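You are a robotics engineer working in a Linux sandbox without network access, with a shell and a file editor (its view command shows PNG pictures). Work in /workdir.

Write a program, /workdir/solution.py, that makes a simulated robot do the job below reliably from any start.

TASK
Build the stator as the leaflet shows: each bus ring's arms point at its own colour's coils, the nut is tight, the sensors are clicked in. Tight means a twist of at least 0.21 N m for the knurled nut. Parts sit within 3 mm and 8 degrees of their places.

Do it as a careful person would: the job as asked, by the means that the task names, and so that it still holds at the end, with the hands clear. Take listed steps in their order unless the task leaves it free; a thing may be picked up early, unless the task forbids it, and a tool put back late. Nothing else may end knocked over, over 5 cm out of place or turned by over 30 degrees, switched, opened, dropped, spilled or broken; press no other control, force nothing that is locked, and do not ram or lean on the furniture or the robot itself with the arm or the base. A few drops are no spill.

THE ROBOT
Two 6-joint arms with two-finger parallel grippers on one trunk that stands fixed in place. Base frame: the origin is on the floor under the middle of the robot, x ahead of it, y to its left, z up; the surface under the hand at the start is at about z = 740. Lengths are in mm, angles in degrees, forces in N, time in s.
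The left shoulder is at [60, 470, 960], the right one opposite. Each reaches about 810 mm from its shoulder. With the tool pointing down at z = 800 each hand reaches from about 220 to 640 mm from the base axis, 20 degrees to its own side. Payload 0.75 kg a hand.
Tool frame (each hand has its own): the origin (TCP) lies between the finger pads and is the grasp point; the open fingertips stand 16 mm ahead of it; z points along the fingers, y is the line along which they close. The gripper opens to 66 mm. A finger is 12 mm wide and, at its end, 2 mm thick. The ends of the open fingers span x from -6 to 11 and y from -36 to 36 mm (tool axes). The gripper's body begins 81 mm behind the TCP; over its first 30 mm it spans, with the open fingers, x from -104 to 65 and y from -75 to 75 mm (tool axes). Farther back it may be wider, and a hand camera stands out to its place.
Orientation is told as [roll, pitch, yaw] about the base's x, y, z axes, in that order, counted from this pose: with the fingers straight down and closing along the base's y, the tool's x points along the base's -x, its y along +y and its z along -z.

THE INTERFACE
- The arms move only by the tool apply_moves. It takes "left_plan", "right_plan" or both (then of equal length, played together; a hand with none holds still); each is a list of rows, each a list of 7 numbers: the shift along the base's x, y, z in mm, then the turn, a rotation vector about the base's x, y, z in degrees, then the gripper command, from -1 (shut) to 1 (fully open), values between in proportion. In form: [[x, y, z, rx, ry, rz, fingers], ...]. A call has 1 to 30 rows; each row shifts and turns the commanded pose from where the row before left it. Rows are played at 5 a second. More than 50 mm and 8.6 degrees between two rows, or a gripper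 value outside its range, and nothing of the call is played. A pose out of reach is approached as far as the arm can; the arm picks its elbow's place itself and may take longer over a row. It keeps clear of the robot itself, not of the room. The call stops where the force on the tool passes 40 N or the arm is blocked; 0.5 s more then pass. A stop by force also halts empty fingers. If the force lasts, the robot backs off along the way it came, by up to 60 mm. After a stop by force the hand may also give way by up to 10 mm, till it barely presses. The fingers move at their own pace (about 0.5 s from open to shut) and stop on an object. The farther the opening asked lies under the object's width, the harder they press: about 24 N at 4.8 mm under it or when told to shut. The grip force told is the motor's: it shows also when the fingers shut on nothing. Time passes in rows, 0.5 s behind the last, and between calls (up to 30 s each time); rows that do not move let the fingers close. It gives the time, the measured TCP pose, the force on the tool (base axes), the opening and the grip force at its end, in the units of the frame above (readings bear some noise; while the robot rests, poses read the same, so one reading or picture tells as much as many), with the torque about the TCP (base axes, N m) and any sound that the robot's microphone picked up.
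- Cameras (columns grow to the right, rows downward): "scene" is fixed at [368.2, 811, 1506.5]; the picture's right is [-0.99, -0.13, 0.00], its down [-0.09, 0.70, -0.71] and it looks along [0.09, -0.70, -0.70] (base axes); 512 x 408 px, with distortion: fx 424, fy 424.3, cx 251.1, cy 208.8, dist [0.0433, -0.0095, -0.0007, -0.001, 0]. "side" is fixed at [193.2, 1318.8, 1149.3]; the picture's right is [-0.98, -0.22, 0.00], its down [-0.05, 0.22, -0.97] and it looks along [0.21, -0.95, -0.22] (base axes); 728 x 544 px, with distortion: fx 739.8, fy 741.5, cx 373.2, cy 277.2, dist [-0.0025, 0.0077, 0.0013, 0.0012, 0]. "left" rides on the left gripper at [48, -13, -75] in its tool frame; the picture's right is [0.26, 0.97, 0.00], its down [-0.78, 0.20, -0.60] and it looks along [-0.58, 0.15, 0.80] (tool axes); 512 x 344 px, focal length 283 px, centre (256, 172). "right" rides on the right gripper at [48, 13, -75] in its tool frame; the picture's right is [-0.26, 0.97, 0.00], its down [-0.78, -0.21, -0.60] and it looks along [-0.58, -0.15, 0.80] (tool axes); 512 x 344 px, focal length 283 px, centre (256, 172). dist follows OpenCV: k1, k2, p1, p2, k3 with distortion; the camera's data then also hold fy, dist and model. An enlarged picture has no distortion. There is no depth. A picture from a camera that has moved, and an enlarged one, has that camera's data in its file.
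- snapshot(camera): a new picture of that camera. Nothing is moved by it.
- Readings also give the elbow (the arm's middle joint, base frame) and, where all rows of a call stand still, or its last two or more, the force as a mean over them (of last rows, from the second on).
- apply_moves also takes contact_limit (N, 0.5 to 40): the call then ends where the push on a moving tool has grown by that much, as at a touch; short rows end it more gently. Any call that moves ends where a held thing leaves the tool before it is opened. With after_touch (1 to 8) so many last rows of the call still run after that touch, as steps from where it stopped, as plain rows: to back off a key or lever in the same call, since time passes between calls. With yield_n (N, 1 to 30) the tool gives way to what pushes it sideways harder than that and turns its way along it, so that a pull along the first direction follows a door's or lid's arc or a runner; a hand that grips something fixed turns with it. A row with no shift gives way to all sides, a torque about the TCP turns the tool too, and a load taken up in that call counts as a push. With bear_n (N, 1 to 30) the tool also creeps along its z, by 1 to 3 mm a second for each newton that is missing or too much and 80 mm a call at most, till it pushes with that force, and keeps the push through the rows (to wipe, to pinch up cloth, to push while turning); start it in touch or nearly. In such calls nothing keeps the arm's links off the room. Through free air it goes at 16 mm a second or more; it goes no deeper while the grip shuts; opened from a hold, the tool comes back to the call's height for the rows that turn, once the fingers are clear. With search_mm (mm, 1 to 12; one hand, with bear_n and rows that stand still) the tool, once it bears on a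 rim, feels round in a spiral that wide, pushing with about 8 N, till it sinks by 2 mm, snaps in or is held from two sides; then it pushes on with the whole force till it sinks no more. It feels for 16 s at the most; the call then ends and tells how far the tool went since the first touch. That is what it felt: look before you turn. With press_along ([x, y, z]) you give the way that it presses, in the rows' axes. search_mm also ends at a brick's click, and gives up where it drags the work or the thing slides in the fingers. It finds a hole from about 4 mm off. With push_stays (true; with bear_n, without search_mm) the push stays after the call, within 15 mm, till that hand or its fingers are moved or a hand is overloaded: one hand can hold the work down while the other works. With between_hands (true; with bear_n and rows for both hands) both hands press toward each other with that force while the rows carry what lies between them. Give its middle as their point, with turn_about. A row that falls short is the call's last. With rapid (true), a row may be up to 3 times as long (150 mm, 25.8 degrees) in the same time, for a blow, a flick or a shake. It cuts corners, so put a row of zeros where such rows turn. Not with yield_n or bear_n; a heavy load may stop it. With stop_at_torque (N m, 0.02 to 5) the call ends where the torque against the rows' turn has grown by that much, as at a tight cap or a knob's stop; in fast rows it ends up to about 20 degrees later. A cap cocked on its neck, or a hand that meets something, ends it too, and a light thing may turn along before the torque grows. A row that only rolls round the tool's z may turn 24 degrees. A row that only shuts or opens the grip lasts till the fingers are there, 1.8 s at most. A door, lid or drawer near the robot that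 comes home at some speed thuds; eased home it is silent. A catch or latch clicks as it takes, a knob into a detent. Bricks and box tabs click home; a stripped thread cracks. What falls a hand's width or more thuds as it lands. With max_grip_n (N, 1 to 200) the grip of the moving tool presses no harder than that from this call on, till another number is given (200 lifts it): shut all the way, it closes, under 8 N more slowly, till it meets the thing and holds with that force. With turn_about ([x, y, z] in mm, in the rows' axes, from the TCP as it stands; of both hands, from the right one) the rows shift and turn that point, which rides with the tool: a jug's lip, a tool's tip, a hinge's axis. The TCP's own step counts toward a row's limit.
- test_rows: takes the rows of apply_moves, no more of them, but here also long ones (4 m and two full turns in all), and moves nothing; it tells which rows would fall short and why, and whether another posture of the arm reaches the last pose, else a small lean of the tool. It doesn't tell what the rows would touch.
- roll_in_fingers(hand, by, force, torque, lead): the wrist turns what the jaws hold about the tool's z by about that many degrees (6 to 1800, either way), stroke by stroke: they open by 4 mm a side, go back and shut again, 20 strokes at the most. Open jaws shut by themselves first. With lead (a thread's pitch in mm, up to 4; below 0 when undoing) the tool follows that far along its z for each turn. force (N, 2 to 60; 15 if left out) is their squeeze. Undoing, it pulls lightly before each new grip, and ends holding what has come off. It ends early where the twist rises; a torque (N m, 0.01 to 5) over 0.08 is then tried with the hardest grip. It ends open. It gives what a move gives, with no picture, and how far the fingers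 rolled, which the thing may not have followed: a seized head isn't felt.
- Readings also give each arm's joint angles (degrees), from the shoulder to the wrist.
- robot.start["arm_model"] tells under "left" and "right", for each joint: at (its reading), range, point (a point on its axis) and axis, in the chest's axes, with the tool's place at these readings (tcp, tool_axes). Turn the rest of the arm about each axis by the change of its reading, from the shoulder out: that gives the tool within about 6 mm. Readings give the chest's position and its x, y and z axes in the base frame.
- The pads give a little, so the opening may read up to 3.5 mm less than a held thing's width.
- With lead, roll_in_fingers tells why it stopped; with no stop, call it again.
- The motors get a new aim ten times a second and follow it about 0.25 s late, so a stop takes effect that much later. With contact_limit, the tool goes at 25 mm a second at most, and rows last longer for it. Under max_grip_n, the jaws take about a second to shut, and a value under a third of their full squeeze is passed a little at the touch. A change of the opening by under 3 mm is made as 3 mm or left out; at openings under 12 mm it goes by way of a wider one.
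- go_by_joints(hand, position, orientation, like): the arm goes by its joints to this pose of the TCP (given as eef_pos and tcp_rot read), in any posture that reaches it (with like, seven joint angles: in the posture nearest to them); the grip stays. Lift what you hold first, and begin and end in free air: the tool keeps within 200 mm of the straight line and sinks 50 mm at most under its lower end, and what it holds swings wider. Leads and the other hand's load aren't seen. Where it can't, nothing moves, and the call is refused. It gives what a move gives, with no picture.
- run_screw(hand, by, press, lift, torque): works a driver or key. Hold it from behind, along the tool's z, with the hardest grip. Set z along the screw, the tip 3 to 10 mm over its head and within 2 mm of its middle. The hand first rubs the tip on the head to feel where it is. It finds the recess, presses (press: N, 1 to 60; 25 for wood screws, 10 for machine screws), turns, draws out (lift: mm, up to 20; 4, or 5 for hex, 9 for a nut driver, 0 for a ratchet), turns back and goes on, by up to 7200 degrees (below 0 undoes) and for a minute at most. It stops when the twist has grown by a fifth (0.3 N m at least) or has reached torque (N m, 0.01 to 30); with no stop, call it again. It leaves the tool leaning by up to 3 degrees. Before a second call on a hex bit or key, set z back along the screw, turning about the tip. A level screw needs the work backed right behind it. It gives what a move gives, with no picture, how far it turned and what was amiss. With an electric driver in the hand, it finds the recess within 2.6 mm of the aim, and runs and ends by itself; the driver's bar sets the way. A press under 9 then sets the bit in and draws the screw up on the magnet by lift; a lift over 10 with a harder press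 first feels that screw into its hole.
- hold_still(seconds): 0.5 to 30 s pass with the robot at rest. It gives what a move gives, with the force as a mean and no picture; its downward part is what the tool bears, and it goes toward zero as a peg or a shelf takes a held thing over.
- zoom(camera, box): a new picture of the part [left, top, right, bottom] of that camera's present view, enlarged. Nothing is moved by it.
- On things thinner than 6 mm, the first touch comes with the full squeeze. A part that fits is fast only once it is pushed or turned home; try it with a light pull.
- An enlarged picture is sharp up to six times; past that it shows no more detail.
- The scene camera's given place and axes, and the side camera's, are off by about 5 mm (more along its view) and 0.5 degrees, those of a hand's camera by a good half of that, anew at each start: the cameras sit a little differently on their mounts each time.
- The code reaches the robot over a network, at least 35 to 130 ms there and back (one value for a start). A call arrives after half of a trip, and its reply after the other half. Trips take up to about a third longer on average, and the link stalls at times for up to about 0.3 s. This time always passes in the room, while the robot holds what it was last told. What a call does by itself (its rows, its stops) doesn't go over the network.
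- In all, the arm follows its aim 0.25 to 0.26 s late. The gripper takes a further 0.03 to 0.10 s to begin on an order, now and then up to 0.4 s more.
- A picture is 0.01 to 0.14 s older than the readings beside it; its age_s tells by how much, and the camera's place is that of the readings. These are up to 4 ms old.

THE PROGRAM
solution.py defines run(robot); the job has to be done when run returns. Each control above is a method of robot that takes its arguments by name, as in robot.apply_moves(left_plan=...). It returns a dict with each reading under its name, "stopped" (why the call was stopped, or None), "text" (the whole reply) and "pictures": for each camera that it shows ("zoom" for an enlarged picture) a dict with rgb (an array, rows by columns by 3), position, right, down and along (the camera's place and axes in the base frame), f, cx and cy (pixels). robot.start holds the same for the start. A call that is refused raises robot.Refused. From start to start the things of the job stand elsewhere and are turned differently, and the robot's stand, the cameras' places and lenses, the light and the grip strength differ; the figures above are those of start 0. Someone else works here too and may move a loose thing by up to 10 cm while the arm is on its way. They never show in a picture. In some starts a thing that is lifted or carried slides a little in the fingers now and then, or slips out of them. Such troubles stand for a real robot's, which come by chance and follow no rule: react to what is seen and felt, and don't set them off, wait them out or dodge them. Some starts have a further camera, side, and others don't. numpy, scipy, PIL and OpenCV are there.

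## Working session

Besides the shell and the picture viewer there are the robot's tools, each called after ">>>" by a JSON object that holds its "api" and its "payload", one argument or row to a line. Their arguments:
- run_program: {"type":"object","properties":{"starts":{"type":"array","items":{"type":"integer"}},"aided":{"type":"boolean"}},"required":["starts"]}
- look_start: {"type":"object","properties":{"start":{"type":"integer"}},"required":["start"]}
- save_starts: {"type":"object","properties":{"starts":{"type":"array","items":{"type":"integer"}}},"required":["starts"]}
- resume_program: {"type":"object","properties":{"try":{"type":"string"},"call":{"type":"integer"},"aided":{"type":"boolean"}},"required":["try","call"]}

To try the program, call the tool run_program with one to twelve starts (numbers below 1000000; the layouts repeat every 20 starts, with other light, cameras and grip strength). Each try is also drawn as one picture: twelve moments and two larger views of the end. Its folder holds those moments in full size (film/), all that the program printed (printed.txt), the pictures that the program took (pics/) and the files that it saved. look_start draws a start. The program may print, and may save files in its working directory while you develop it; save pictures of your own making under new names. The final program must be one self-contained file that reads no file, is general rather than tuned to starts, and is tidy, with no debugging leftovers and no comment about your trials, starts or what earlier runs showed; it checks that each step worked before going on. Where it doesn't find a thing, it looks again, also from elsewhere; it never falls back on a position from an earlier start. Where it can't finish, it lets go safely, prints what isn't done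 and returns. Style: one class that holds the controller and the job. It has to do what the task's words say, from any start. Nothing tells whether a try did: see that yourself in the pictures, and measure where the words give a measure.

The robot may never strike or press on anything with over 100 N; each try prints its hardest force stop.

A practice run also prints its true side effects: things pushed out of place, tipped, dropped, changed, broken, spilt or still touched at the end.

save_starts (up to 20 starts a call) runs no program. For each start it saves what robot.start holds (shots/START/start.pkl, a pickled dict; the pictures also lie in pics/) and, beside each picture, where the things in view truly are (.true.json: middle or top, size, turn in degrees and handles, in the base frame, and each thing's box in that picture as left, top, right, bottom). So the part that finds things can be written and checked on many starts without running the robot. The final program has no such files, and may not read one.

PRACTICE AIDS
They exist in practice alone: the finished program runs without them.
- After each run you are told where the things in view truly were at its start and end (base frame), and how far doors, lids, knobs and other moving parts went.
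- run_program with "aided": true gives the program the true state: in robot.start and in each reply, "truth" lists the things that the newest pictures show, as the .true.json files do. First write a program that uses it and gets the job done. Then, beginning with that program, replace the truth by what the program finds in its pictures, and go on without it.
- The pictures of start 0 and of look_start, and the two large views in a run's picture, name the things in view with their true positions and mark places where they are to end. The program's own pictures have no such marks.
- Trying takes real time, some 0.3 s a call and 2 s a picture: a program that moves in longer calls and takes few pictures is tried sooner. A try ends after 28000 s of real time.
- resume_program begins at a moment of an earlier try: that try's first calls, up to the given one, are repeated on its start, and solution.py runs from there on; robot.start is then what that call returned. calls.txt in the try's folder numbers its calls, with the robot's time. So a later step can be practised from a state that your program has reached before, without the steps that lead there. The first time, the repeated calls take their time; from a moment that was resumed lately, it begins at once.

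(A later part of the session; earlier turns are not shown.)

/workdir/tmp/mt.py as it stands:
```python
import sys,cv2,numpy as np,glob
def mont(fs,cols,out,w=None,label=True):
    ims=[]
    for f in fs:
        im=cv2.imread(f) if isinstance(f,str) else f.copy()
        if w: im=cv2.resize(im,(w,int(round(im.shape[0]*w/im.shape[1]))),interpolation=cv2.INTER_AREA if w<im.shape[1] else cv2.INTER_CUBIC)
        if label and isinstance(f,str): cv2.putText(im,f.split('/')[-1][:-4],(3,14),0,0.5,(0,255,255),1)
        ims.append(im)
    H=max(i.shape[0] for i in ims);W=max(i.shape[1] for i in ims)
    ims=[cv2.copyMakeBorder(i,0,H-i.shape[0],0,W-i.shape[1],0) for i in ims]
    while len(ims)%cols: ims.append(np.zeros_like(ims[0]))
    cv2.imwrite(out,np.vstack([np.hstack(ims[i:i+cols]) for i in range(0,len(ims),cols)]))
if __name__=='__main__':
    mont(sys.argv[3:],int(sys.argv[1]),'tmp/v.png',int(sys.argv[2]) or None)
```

View /workdir/tmp/v.png

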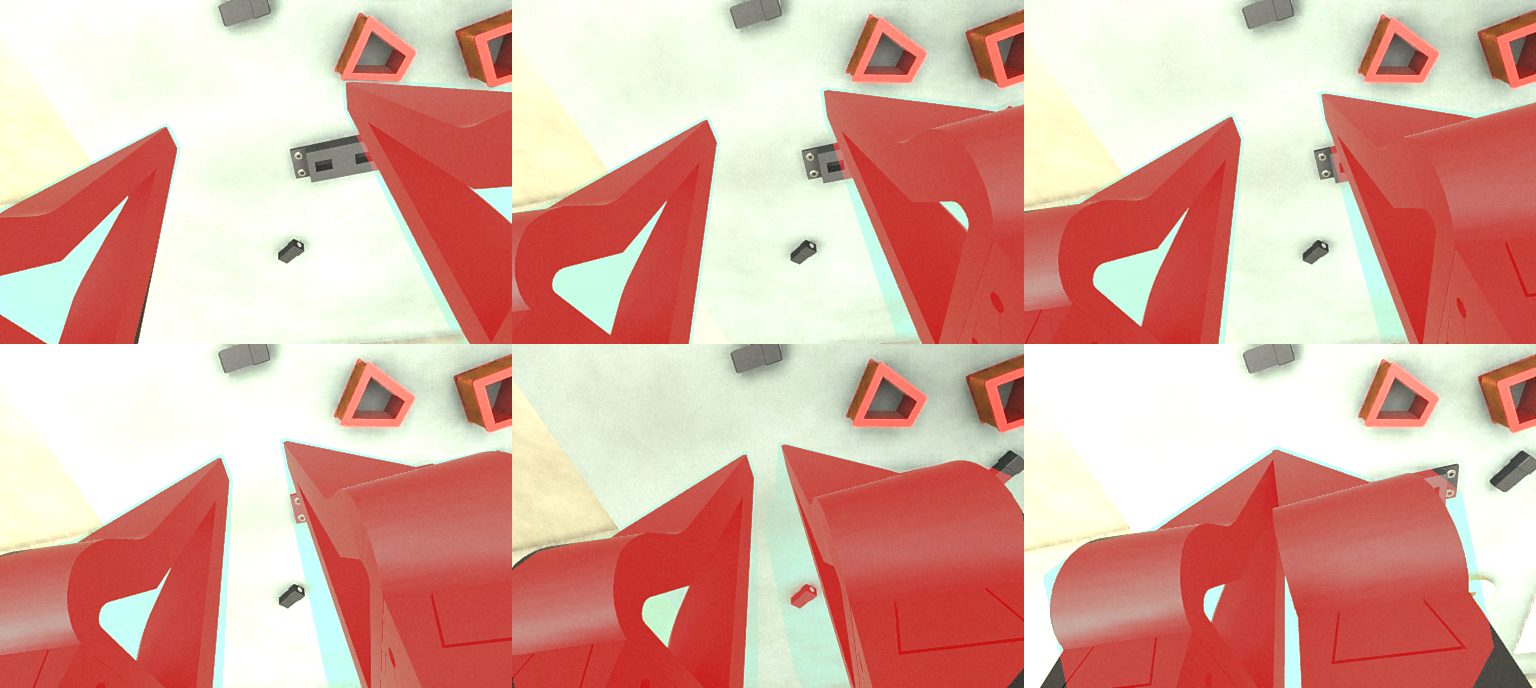

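```bash
cd /workdir; ls -la . dev tmp runs | head -100; cat dev/vis.py
```

```text
.:
total 36
drwxr-xr-x  8 agent agent 4096 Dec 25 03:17 .
drwxr-xr-x 22 root  root  4096 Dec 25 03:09 ..
drwxr-xr-x  2 agent agent 4096 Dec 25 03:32 dev
drwxr-xr-x  2 agent agent 4096 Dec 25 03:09 pics
drwxr-xr-x  8 agent agent 4096 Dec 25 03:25 runs
drwxr-xr-x 22 agent agent 4096 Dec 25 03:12 shots
-rw-r--r--  1 agent agent 3286 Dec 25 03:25 solution.py
drwxr-xr-x  3 agent agent 4096 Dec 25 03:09 start0
drwxr-xr-x  2 agent agent 4096 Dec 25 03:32 tmp

dev:
total 52
drwxr-xr-x 2 agent agent  4096 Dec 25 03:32 .
drwxr-xr-x 8 agent agent  4096 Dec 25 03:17 ..
-rw-r--r-- 1 agent agent  2283 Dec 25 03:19 base0.py
-rw-r--r-- 1 agent agent  1103 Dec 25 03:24 kin.py
-rw-r--r-- 1 agent agent  4327 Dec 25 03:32 models.py
-rw-r--r-- 1 agent agent  1892 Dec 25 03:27 partsp.py
-rw-r--r-- 1 agent agent  2305 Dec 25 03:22 pfit.py
-rw-r--r-- 1 agent agent  1422 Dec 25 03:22 statorp.py
-rw-r--r-- 1 agent agent  1256 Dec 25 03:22 util.py
-rw-r--r-- 1 agent agent 11623 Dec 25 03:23 vis.py

runs:
total 32
drwxr-xr-x 8 agent agent 4096 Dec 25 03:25 .
drwxr-xr-x 8 agent agent 4096 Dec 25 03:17 ..
drwxr-xr-x 4 agent agent 4096 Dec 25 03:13 002_start0
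drwxr-xr-x 4 agent agent 4096 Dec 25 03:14 003_start0
drwxr-xr-x 3 agent agent 4096 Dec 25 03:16 004_start15
drwxr-xr-x 4 agent agent 4096 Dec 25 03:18 005_start1
drwxr-xr-x 4 agent agent 4096 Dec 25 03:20 006_start1
drwxr-xr-x 4 agent agent 4096 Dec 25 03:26 007_start12

tmp:
total 13812
drwxr-xr-x 2 agent agent    4096 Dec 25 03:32 .
drwxr-xr-x 8 agent agent    4096 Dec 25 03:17 ..
-rw-r--r-- 1 agent agent     934 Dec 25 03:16 lay.py
-rw-r--r-- 1 agent agent 3648497 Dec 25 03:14 leaf.png
-rw-r--r-- 1 agent agent     843 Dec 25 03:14 leaf.py
-rw-r--r-- 1 agent agent 3593984 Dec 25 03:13 m0.png
-rw-r--r-- 1 agent agent 2445033 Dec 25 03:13 m1.png
-rw-r--r-- 1 agent agent     663 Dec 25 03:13 mont.py
-rw-r--r-- 1 agent agent     825 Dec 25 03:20 mt.py
-rw-r--r-- 1 agent agent    2291 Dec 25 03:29 o.txt
-rw-r--r-- 1 agent agent  824979 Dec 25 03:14 parts.png
-rw-r--r-- 1 agent agent     824 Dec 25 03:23 sp.pkl
-rw-r--r-- 1 agent agent     527 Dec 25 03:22 t1.py
-rw-r--r-- 1 agent agent    1152 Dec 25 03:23 t2.py
-rw-r--r-- 1 agent agent     514 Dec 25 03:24 t3.py
-rw-r--r-- 1 agent agent    2425 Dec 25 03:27 t4.py
-rw-r--r-- 1 agent agent    1722 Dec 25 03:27 t5.py
-rw-r--r-- 1 agent agent    1531 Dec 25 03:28 t6.py
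-rw-r--r-- 1 agent agent    1296 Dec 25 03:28 t7.py
-rw-r--r-- 1 agent agent    2345 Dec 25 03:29 t8.py
-rw-r--r-- 1 agent agent     655 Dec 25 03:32 t9.py
-rw-r--r-- 1 agent agent     824 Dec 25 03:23 top.py
-rw-r--r-- 1 agent agent 1235381 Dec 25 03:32 v.png
-rw-r--r-- 1 agent agent 2312645 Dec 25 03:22 v2.png
import cv2
import numpy as np
from scipy.spatial.transform import Rotation


def rot(vector):
    return Rotation.from_rotvec(np.asarray(vector, float), degrees=True).as_matrix()


def rotvec(matrix):
    return Rotation.from_matrix(matrix[:3, :3]).as_rotvec(degrees=True)


def pose(position=(0, 0, 0), turn=(0, 0, 0)):
    """A 4 x 4 pose from a position and a rotation vector or matrix."""
    result = np.eye(4)
    result[:3, :3] = turn if np.ndim(turn) == 2 else rot(turn)
    result[:3, 3] = position
    return result


def flat(x, y, z, yaw=0.0):
    return pose((x, y, z), (0, 0, yaw))


def inv(frame):
    return pose(-frame[:3, :3].T @ frame[:3, 3], frame[:3, :3].T)


def carry(frame, points):
    return np.asarray(points, float) @ frame[:3, :3].T + frame[:3, 3]


def unit(vectors):
    vectors = np.asarray(vectors, float)
    return vectors / np.maximum(np.linalg.norm(vectors, axis=-1, keepdims=True), 1e-12)


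def wrap(angle, period=360.0):
    return (angle + period / 2) % period - period / 2


def yaw_of(frame):
    return float(np.degrees(np.arctan2(frame[1, 0], frame[0, 0])))


def ngon(radius, sides=36, phase=0.0):
    angles = np.radians(phase + np.arange(sides) * 360.0 / sides)
    return radius * np.c_[np.cos(angles), np.sin(angles)]


def rect(x0, x1, y0, y1):
    return np.array([[x0, y0], [x1, y0], [x1, y1], [x0, y1]], float)


def inset(polygon, by):
    """A convex, counter-clockwise polygon with every side moved inward."""
    along = unit(np.roll(polygon, -1, 0) - polygon)
    inward = np.c_[-along[:, 1], along[:, 0]]
    before = np.roll(inward, 1, 0)
    return polygon + by * (inward + before) / (1 + (inward * before).sum(1, keepdims=True))


def loft(*rings, skip=(), solid=True):
    """A convex body through (polygon, height) rings, as (edges, [planes]).

    An edge is a row of: start, end, both face normals, and whether it shows only as an outline.
    """
    points = [np.c_[polygon, np.full(len(polygon), float(z))] for polygon, z in rings]
    count = len(points[0])
    up = np.tile([0.0, 0.0, 1.0], (count, 1))
    sides = [unit(np.cross(np.roll(a, -1, 0) - a, b - a)) for a, b in zip(points, points[1:])]
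    faces = [-up] + sides + [up]
    edges = [np.c_[ring, np.roll(ring, -1, 0), faces[i], faces[i + 1], np.zeros(count)]
             for i, ring in enumerate(points) if i not in skip]
    edges += [np.c_[a, b, side, np.roll(side, 1, 0), np.full(count, count > 8)]
              for a, b, side in zip(points, points[1:], sides) if b[0, 2] - a[0, 2] > 4.4]
    stride = max(count // 12, 1)
    planes = [np.c_[side, (side * ring).sum(1)][::stride] for side, ring in zip(sides, points)]
    if stride > 1:
        planes = [plane - [0, 0, 0, 0.035] * plane for plane in planes]
    planes += [[[0, 0, -1, -rings[0][1]], [0, 0, 1, rings[-1][1]]]]
    return np.vstack(edges), [np.vstack(planes)] if solid else []


def rim(polygon, z, closed=True):
    """The edge of a hole or of a mark in a top face."""
    ring = np.c_[polygon, np.full(len(polygon), float(z))]
    up = np.tile([0.0, 0.0, 1.0], (len(ring), 1))
    edges = np.c_[ring, np.roll(ring, -1, 0), up, up, np.zeros(len(ring))]
    return edges if closed else edges[:-1], []


def moved(frame, shape):
    edges, solids = shape
    turn = frame[:3, :3]
    edges = np.c_[carry(frame, edges[:, 0:3]), carry(frame, edges[:, 3:6]),
                  edges[:, 6:9] @ turn.T, edges[:, 9:12] @ turn.T, edges[:, 12]]
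    return edges, [np.c_[s[:, :3] @ turn.T, s[:, 3] + s[:, :3] @ turn.T @ frame[:3, 3]] for s in solids]


def join(*shapes):
    return np.vstack([edges for edges, _ in shapes]), [s for _, solids in shapes for s in solids]


def hidden(points, eye, solids):
    """Which points have one of the convex solids between them and the eye."""
    result = np.zeros(len(points), bool)
    rays = eye - points
    start = points + 0.6 * unit(rays)
    for planes in solids:
        gap = planes[:, 3] - 0.1 - start @ planes[:, :3].T
        rate = rays @ planes[:, :3].T
        at = gap / np.where(np.abs(rate) < 1e-9, 1e-9, rate)
        enter = np.where(rate <= -1e-9, at, 0).max(1)
        leave = np.where(rate > -1e-9, at, 1).min(1)
        result |= np.maximum(enter, 0) < np.minimum(leave, 1)
    return result


def make_view(picture):
    """A picture without distortion, with its lens and its camera's pose as read."""
    f, cx, cy = picture["f"], picture["cx"], picture["cy"]
    rgb = picture["rgb"]
    if np.any(picture.get("dist", 0)):
        lens = np.array([[f, 0, cx], [0, picture.get("fy", f), cy], [0, 0, 1]])
        rgb = cv2.undistort(rgb, lens, np.asarray(picture["dist"], float), None,
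                            np.array([[f, 0, cx], [0, f, cy], [0, 0, 1]]))
    axes = Rotation.from_matrix(np.array([picture[k] for k in ("right", "down", "along")]).T).as_matrix()
    return {"rgb": rgb, "image": cv2.GaussianBlur(rgb.astype(np.float32), (0, 0), 0.6), "f": f,
            "centre": np.array([cx, cy]) - 0.5, "pose": pose(picture["position"], axes),
            "free": np.ones(rgb.shape[:2], np.uint8)}


def project(view, points):
    points = np.asarray(points, float)
    return view["centre"] + view["f"] * points[..., :2] / np.maximum(points[..., 2:], 1.0)


def lookup(image, pixels):
    pixels = pixels.astype(np.float32)
    if pixels.ndim == 2:
        return lookup(image, pixels[:, None])[:, 0]
    return cv2.remap(image, pixels[..., 0], pixels[..., 1], cv2.INTER_LINEAR, borderMode=cv2.BORDER_REPLICATE)


def is_free(view, pixels):
    height, width = view["free"].shape
    u, v = np.round(pixels[..., 0]).astype(int), np.round(pixels[..., 1]).astype(int)
    inside = (u > 1) & (v > 1) & (u < width - 2) & (v < height - 2)
    return inside & (view["free"][v.clip(0, height - 1), u.clip(0, width - 1)] > 0)


def edge_points(view, shape, frame, blockers=(), spacing=4.0):
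    """Visible points on a shape's edges and their directions, in the shape's frame."""
    edges, solids = shape
    eye = inv(frame)[:3, 3]
    sight = unit(eye - edges[:, :3])
    first, second = (sight * edges[:, 6:9]).sum(1), (sight * edges[:, 9:12]).sum(1)
    edges = edges[np.where(edges[:, 12] > 0, first * second < 0, np.maximum(first, second) > 0.03)]
    ends = [project(view, carry(frame, edges[:, k:k + 3])) for k in (0, 3)]
    counts = np.clip(np.round(np.linalg.norm(ends[1] - ends[0], axis=1) / spacing), 1, 60).astype(int)
    which = np.repeat(np.arange(len(edges)), counts)
    share = (np.arange(len(which)) - np.repeat(np.cumsum(counts) - counts, counts) + 0.5) / counts[which]
    run = (edges[:, 3:6] - edges[:, :3])[which]
    points = edges[which, :3] + run * share[:, None]
    seen = carry(frame, points)
    keep = is_free(view, project(view, seen)) & (seen[:, 2] > 15)
    keep[keep] = ~hidden(points[keep], eye, solids) & ~hidden(seen[keep], np.zeros(3), blockers)
    return points[keep], unit(run[keep])


def edge_normals(view, frame, points, along):
    pixels = project(view, carry(frame, points))
    tangent = unit(project(view, carry(frame, points + 0.1 * along)) - pixels)
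    return pixels, np.c_[-tangent[:, 1], tangent[:, 0]]


def edge_peaks(view, pixels, normals, reach):
    """Along each normal: where the picture's edges lie, and how clear they are (0 to 1)."""
    steps = np.arange(-reach - 2, reach + 3, dtype=float)
    line = pixels[:, None] + steps[None, :, None] * normals[:, None]
    tangent = np.c_[-normals[:, 1], normals[:, 0]][:, None]
    colours = sum(lookup(view["image"], line + k * tangent) for k in (-1.2, 0, 1.2)) / 3
    slope = np.linalg.norm(colours[:, 2:] - colours[:, :-2], axis=2)
    left, middle, right = slope[:, :-2], slope[:, 1:-1], slope[:, 2:]
    peak = (middle >= left) & (middle > right) & is_free(view, line[:, 2:-2])
    places = steps[2:-2] + np.where(peak, 0.5 * (left - right) / np.minimum(left - 2 * middle + right, -1e-6), 0)
    return places, peak * middle ** 2 / (middle ** 2 + 14.0 ** 2)


def pixel_rates(view, frame, points, normals):
    """How far edge points move along their normals per mm and per degree of the shape's own motion."""
    seen = carry(frame, points)
    scale = view["f"] / seen[:, 2:]
    pull = np.c_[normals, -(normals * seen[:, :2]).sum(1, keepdims=True) / seen[:, 2:]] * scale @ frame[:3, :3]
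    return np.c_[pull, np.radians(np.cross(points, pull))]


def offset(start, end):
    """The shift and the turn, in start's own axes, that lead from one pose to another."""
    step = inv(start) @ end
    return np.r_[step[:3, 3], rotvec(step)]


def fit_edges(view, shape, frame, spread, blockers=(), widths=(4, 3, 2, 1.4, 1, 0.7, 0.7), anchor=None):
    """Refines a shape's pose in the camera frame. spread is the prior's covariance about anchor."""
    anchor = frame if anchor is None else anchor
    prior = np.linalg.inv(spread if np.ndim(spread) == 2 else np.diag(np.square(spread, dtype=float)))
    result = {"pose": frame, "match": 0.0, "count": 0, "info": np.zeros((6, 6))}
    for index, width in enumerate(widths):
        if index % 3 == 0:
            points, along = edge_points(view, shape, frame, blockers)
            if len(points) < 8:
                return result
        pixels, normals = edge_normals(view, frame, points, along)
        places, clear = edge_peaks(view, pixels, normals, int(np.ceil(3 * width)))
        rates = pixel_rates(view, frame, points, normals)
        step, away = np.zeros(6), offset(anchor, frame)
        for _ in range(3):
            votes = clear * np.exp(-0.5 * ((places - (rates @ step)[:, None]) / width) ** 2)
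            total = votes.sum(1)
            target = (votes * places).sum(1) / (total + 1e-9)
            weight = total / (total + 0.25) / max(width, 1.0) ** 2
            info = rates.T @ (rates * weight[:, None])
            step = np.linalg.solve(info + prior, rates.T @ (weight * target) - prior @ away)
        frame = frame @ pose(step[:3], step[3:])
    return {"pose": frame, "match": float(votes.max(1).mean()), "count": len(points), "info": info}


def slide_search(view, shape, frame, reach, blockers=(), best=1):
    """Poses, turned about the camera by up to reach pixels, at which a shape's edges meet the picture's."""
    points, along = edge_points(view, shape, frame, blockers, spacing=3.0)
    if len(points) < 8:
        return [frame]
    pixels, normals = edge_normals(view, frame, points, along)
    if "layers" not in view:
        du, dv = (cv2.Sobel(view["image"], cv2.CV_32F, *k, scale=0.25) for k in ((1, 0), (0, 1)))
        uu, vv, uv = (du * du).sum(2), (dv * dv).sum(2), (du * dv).sum(2)
        damp = view["free"] / (uu + vv + 20.0 ** 2)
        view["layers"] = [cv2.GaussianBlur(k * damp, (0, 0), 1.2) for k in (uu - vv, 2 * uv)]
    weights = (normals[:, 0] ** 2 - normals[:, 1] ** 2, 2 * normals[:, 0] * normals[:, 1])
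    cells = np.round(pixels).astype(int)
    low, high = cells.min(0), cells.max(0) + 1
    score = 0
    for layer, weight in zip(view["layers"], weights):
        pattern = np.zeros((high - low)[::-1], np.float32)
        np.add.at(pattern, tuple((cells - low)[:, ::-1].T), weight)
        padded = np.pad(layer, reach)[low[1]:high[1] + 2 * reach, low[0]:high[0] + 2 * reach]
        score = score + cv2.matchTemplate(padded, pattern, cv2.TM_CCORR)
    peaks = np.argwhere(score >= cv2.dilate(score, np.ones((5, 5))))
    peaks = peaks[np.argsort(-score[tuple(peaks.T)])[:best]]
    middle = np.median(pixels, 0) - view["centre"]
    before = unit(np.r_[middle, view["f"]])
    return [pose(turn=np.degrees(np.cross(before, unit(np.r_[middle + peak[::-1] - reach, view["f"]])))) @ frame
            for peak in peaks]
```

```bash
cd /workdir; cat dev/models.py; cat dev/kin.py; cat dev/base0.py; cat dev/util.py
```

```text
from vis import *  # dev

TABLE = 740.0
DOWN = np.diag([-1.0, 1.0, -1.0])
COIL_RADIUS, DISC_TOP, TOOTH_TOP, BOSS_TOP, HEX_TOP, STUD_TOP = 63.5, 12.0, 40.0, 41.2, 67.7, 96.0
SOCKET_RADIUS, SOCKET_PITCH, SOCKET_TOP = 112.0, 40.0, 22.2


def trapezoid(x0, x1, half0, half1):
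    return np.array([[x0, -half0], [x1, -half1], [x1, half1], [x0, half0]], float)


def prism(polygon, z0, z1, **options):
    return loft((polygon, z0), (polygon, z1), **options)


def stator_shape():
    """The back iron, standing on z = 0, with its sensor tab along +x."""
    tooth, post = trapezoid(48.6, 78.35, 6.0, 14.0), ngon(11.55, 6, 30)
    tooth = loft((tooth, DISC_TOP), (tooth, 37.0), (inset(tooth, 1.45), TOOTH_TOP))
    tab = prism(rect(72, 127.8, -59.8, 59.8), 0, 11.0)
    parts = [moved(flat(0, 0, 0, 15 + 30 * k), tooth) for k in range(12)]
    parts += [loft((ngon(92, 72), 2), (ngon(92, 72), 10.1), (ngon(90, 72), DISC_TOP)),
              loft((ngon(15.9), DISC_TOP), (ngon(15.9), 39.0), (ngon(14), BOSS_TOP)),
              loft((post, BOSS_TOP), (post, 64.5), (inset(post, 1.4), HEX_TOP)),
              loft((ngon(3.95, 24), HEX_TOP), (ngon(3.95, 24), STUD_TOP - 1), (ngon(3, 24), STUD_TOP), skip=(0, 1)),
              (tab[0][np.maximum(tab[0][:, 0], tab[0][:, 3]) > 100], tab[1])]
    socket = join(prism(rect(-8.3, 8.3, -10.3, 10.3), 11.5, SOCKET_TOP), rim(rect(-6.3, 6.3, -8.3, 8.3), SOCKET_TOP))
    return join(*parts, *[moved(flat(SOCKET_RADIUS, k * SOCKET_PITCH, 0), socket) for k in (-1, 0, 1)])


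def ring_shape():
    arm = join(prism(rect(25, 50, -6, 6), 3.25, 5.7), rim(ngon(2.3, 12) + [44, 0], 5.7))
    return join(prism(ngon(26, 48), 0, 9), rim(ngon(11.85, 6, 30), 9), arm, moved(flat(0, 0, 0, 180), arm))


def holder_shape():
    pockets = [rim(rect(k - 7.7, k + 7.7, -5.7, 5.7), 13.5) for k in (-36, 0, 36)]
    screws = [rim(ngon(3.7, 16) + [x, y], 4) for x in (-57, 57) for y in (-10, 10)]
    return join(prism(rect(-50, 50, -17, 17), 3, 13.5, skip=(0,)), prism(rect(-64, 64, -17, 17), 0, 3),
                *pockets, *screws)


COIL_OUTLINE, COIL_HOLE = trapezoid(-21, 21, 10.7, 22), trapezoid(-15.4, 15.4, 6.3, 14.55)
SHAPES = {
    "stator": stator_shape(),
    "coil": join(prism(COIL_OUTLINE, 22, 24), prism(COIL_OUTLINE, 0, 2), rim(COIL_HOLE, 24),
                 prism(inset(COIL_OUTLINE, 1), 2, 22, skip=(0, 1))),
    "ring": ring_shape(),
    "washer": join(prism(ngon(24, 48), 0, 8.1), rim(ngon(4.5, 24), 8.1)),
    "nut": join(prism(ngon(16.05, 48), 5, 14), prism(ngon(10), 0, 5, skip=(1,)), rim(ngon(4.5, 24), 14)),
    "sensor": join(prism(rect(-5, 5, -7, 7), 0, 22), prism(rect(-5.7, 5.7, -7.9, 7.9), 22, 33.9),
                   rim(ngon(2.9, 16), 33.9)),
    "holder": holder_shape(),
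}

TIP = pose((2.9, 0, 17.8))
MOUNTS = {"left": inv(TIP) @ pose((48.2, -12.8, -74.6), (-31.16, -23.99, 72.44)),
          "right": inv(TIP) @ pose((48.2, 12.8, -74.6), (-25.69, -33.38, 100.78))}


def finger_outline(opening):
    """The edges of both fingertips that stand against the background, about the middle between the tips."""
    rows = []
    for side in (-1, 1):
        inner = side * (opening / 2 + 0.4)
        near, far = np.array([5.2, inner, 0]), np.array([-5.2, inner, 0])
        outer = near + [0, side * 0.45, 0]
        rows += [np.r_[near, far], np.r_[far, far + [-2.9, 0, -20]],
                 np.r_[outer + [0.4, side * 0.8, -2], outer + [4.3, side * 7.8, -20]]]
    return np.c_[rows, np.tile([1.0, 0, 0, 1, 0, 0, 0], (6, 1))], []


def finger_hulls(opening):
    """Corner points of convex pieces that cover both fingers."""
    blade = [[5.2, 0, 0], [-5.2, 0, 0], [5.2, 0.9, 0], [-5.2, 0.9, 0],
             [17.2, 0, -55], [-13.4, 0, -55], [17.2, 22.4, -55], [-13.4, 22.4, -55], [-16, 0, -75], [-16, 22, -75]]
    root = [[x, y, z] for x, z in ((15, -55), (22.5, -62), (24, -70), (10, -80), (-14, -78)) for y in (0, 27)]
    return [(np.array(piece) + [0, opening / 2, 0]) * [1, side, 1] for piece in (blade, root) for side in (-1, 1)]


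def cover(view, points, margin):
    """Marks as blocked what the convex hull of these camera-frame points covers."""
    hull = cv2.convexHull(np.round(project(view, points).clip(-5000, 5000)).astype(np.int32))
    cv2.fillConvexPoly(view["free"], hull, 0)
    cv2.polylines(view["free"], [hull], True, 0, max(int(2 * margin), 1))
from util import *
J6=[0,1,3,4,5,6]
DOWN=np.diag([-1.,1.,-1.])
class Arm:
    def __init__(s,start,h):
        m=start['arm_model'][h]; s.h=h
        s.q0=np.array(m['at'])[J6]; s.pt=np.array(m['point'])[J6]+[0,0,960]; s.ax=unit(np.array(m['axis'])[J6])
        s.T0=pose(np.array(m['tcp'])+[0,0,960],Rotation.from_matrix(np.array(m['tool_axes']).T).as_matrix()); s.rng=np.array(m['range'])[J6]
    def fk(s,q):
        T=np.eye(4); P=[];A=[]
        for p,a,d in zip(s.pt,s.ax,q-s.q0):
            P.append(carry(T,p));A.append(T[:3,:3]@a); R=rot(a*d); T=T@pose(p-R@p,R)
        T=T@s.T0; A=np.array(A)
        return T,np.r_[np.radians(np.cross(A,T[:3,3]-P)).T,A.T]
    def ik(s,T,q):
        q=np.array(q,float)
        for i in range(30):
            F,J=s.fk(q); e=np.r_[T[:3,3]-F[:3,3],rotvec(T[:3,:3]@F[:3,:3].T)]
            if np.abs(e).max()<1e-3: break
            q+=np.clip(np.linalg.solve(J,e),-10,10)
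        return q
def rd(r,h): return pose(r[h+'_eef_pos'],Rotation.from_euler('xyz',r[h+'_tcp_rot'],degrees=True).as_matrix()@DOWN)
def rq(r,h): return np.array(r[h+'_joint angles'])[J6]
import numpy as np, pickle, time
from scipy.spatial.transform import Rotation as Rot
R0=np.diag([-1.,1.,-1.])
def rpy(r): return Rot.from_euler('xyz',r,degrees=True).as_matrix()@R0
def rv(R): return Rot.from_matrix(R).as_rotvec(degrees=True)
def rm(v): return Rot.from_rotvec(v,degrees=True).as_matrix()
class Dev:
    def __init__(s,robot):
        s.robot=robot; s.last=robot.start; s.log=[]; s.grip={'left':1,'right':1}
        s.cmd={h:[np.array(s.last[h+'_eef_pos'],float),rpy(s.last[h+'_tcp_rot'])] for h in('left','right')}
    def pose(s,h): return np.array(s.last[h+'_eef_pos'],float),rpy(s.last[h+'_tcp_rot'])
    def rec(s,tag,r):
        s.last=r if 'left_eef_pos' in r else s.last
        d={k:v for k,v in r.items() if k not in('pictures',)}
        d['tag']=tag; d['cmd']={h:[c[0].copy(),c[1].copy()] for h,c in s.cmd.items()}
        s.log.append(d)
    def rows(s,h,rows,tag='',**kw):
        for x in rows:
            s.cmd[h][0]=s.cmd[h][0]+np.array(x[:3]); s.cmd[h][1]=rm(x[3:6])@s.cmd[h][1]
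        r=s.robot.apply_moves(**{h+'_plan':[[float(v) for v in x] for x in rows]},**kw)
        s.rec(tag,r); s.show(h,tag); return r
    def show(s,h,tag):
        r=s.last;p,R=s.pose(h)
        print(tag,r['clock'],p,r[h+'_tcp_rot'],'e',(p-s.cmd[h][0]).round(1),rv(R@s.cmd[h][1].T).round(1),'q',r[h+'_joint angles'],'F',r[h+'_ft_force'],r[h+'_opening'],r['stopped'] or '')
    def by(s,h,d,w=(0,0,0),n=None,tag='',g=None,step=25,**kw):
        if g is not None: s.grip[h]=g
        d=np.array(d,float);w=np.array(w,float)
        n=n or int(max(1,np.ceil(np.linalg.norm(d)/step),np.ceil(np.linalg.norm(w)/8)))
        return s.rows(h,[list(d/n)+list(w/n)+[s.grip[h]]]*n,tag,**kw)
    def to(s,h,p,R,**kw):
        return s.by(h,np.array(p)-s.cmd[h][0],rv(R@s.cmd[h][1].T),**kw)
    def save(s): pickle.dump(s.log,open('log.pkl','wb'))
def proj(c,P):
    v=np.array(P,float)-c['position']; z=v@c['along']
    return np.array([c['cx']+c['f']*(v@c['right'])/z,c['cy']+c['f']*(v@c['down'])/z]),z
def zoom_at(robot,cam,P,size):
    c=robot.start['pictures'][cam]; (u,v),z=proj(c,P); H,W=c['rgb'].shape[:2]
    w=max(size*c['f']/z,W/6)/2; h=w*H/W
    u=np.clip(u,w,W-w); v=np.clip(v,h,H-h)
    return robot.zoom(camera=cam,box=[float(u-w),float(v-h),float(u+w),float(v+h)])
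import json,glob,sys,pickle,os
sys.path.insert(0,'/workdir/dev'); sys.path.insert(0,'/workdir/tmp')
from vis import *
from mt import mont
np.set_printoptions(precision=2,suppress=True,linewidth=170)
def load(f):
    j=json.load(open(f[:-3]+'json')); j['rgb']=np.ascontiguousarray(cv2.imread(f)[...,::-1]); v=make_view(j); v['file']=f; return v
def draw(view,items,k=2,crop=None,gain=1.5):
    im=cv2.resize(np.clip(view['rgb'][...,::-1]*gain,0,255).astype(np.uint8),None,fx=k,fy=k,interpolation=cv2.INTER_CUBIC)
    im=np.ascontiguousarray(im)
    for it in items:
        shape,frame=it[:2]; col=it[2] if len(it)>2 else (0,255,0)
        p,a=edge_points(view,shape,frame,it[3] if len(it)>3 else (),spacing=3)
        for u in project(view,carry(frame,p)):
            c=((u+.5)*k-.5); cv2.circle(im,(int(round(c[0])),int(round(c[1]))),1 if k>3 else 0,col,-1)
    if crop: im=im[crop[1]*k:crop[3]*k,crop[0]*k:crop[2]*k]
    return im
def dark_free(v,thr=50):
    g=cv2.GaussianBlur(v['rgb'].max(2),(0,0),1.5)
    m=cv2.morphologyEx((g<thr).astype(np.uint8),cv2.MORPH_OPEN,np.ones((9,9)))
    n,l,st,_=cv2.connectedComponentsWithStats(m)
    m=np.isin(l,[i for i in range(1,n) if st[i,4]>6000])
    v['free']=1-cv2.dilate(m.astype(np.uint8),np.ones((9,9)))
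```

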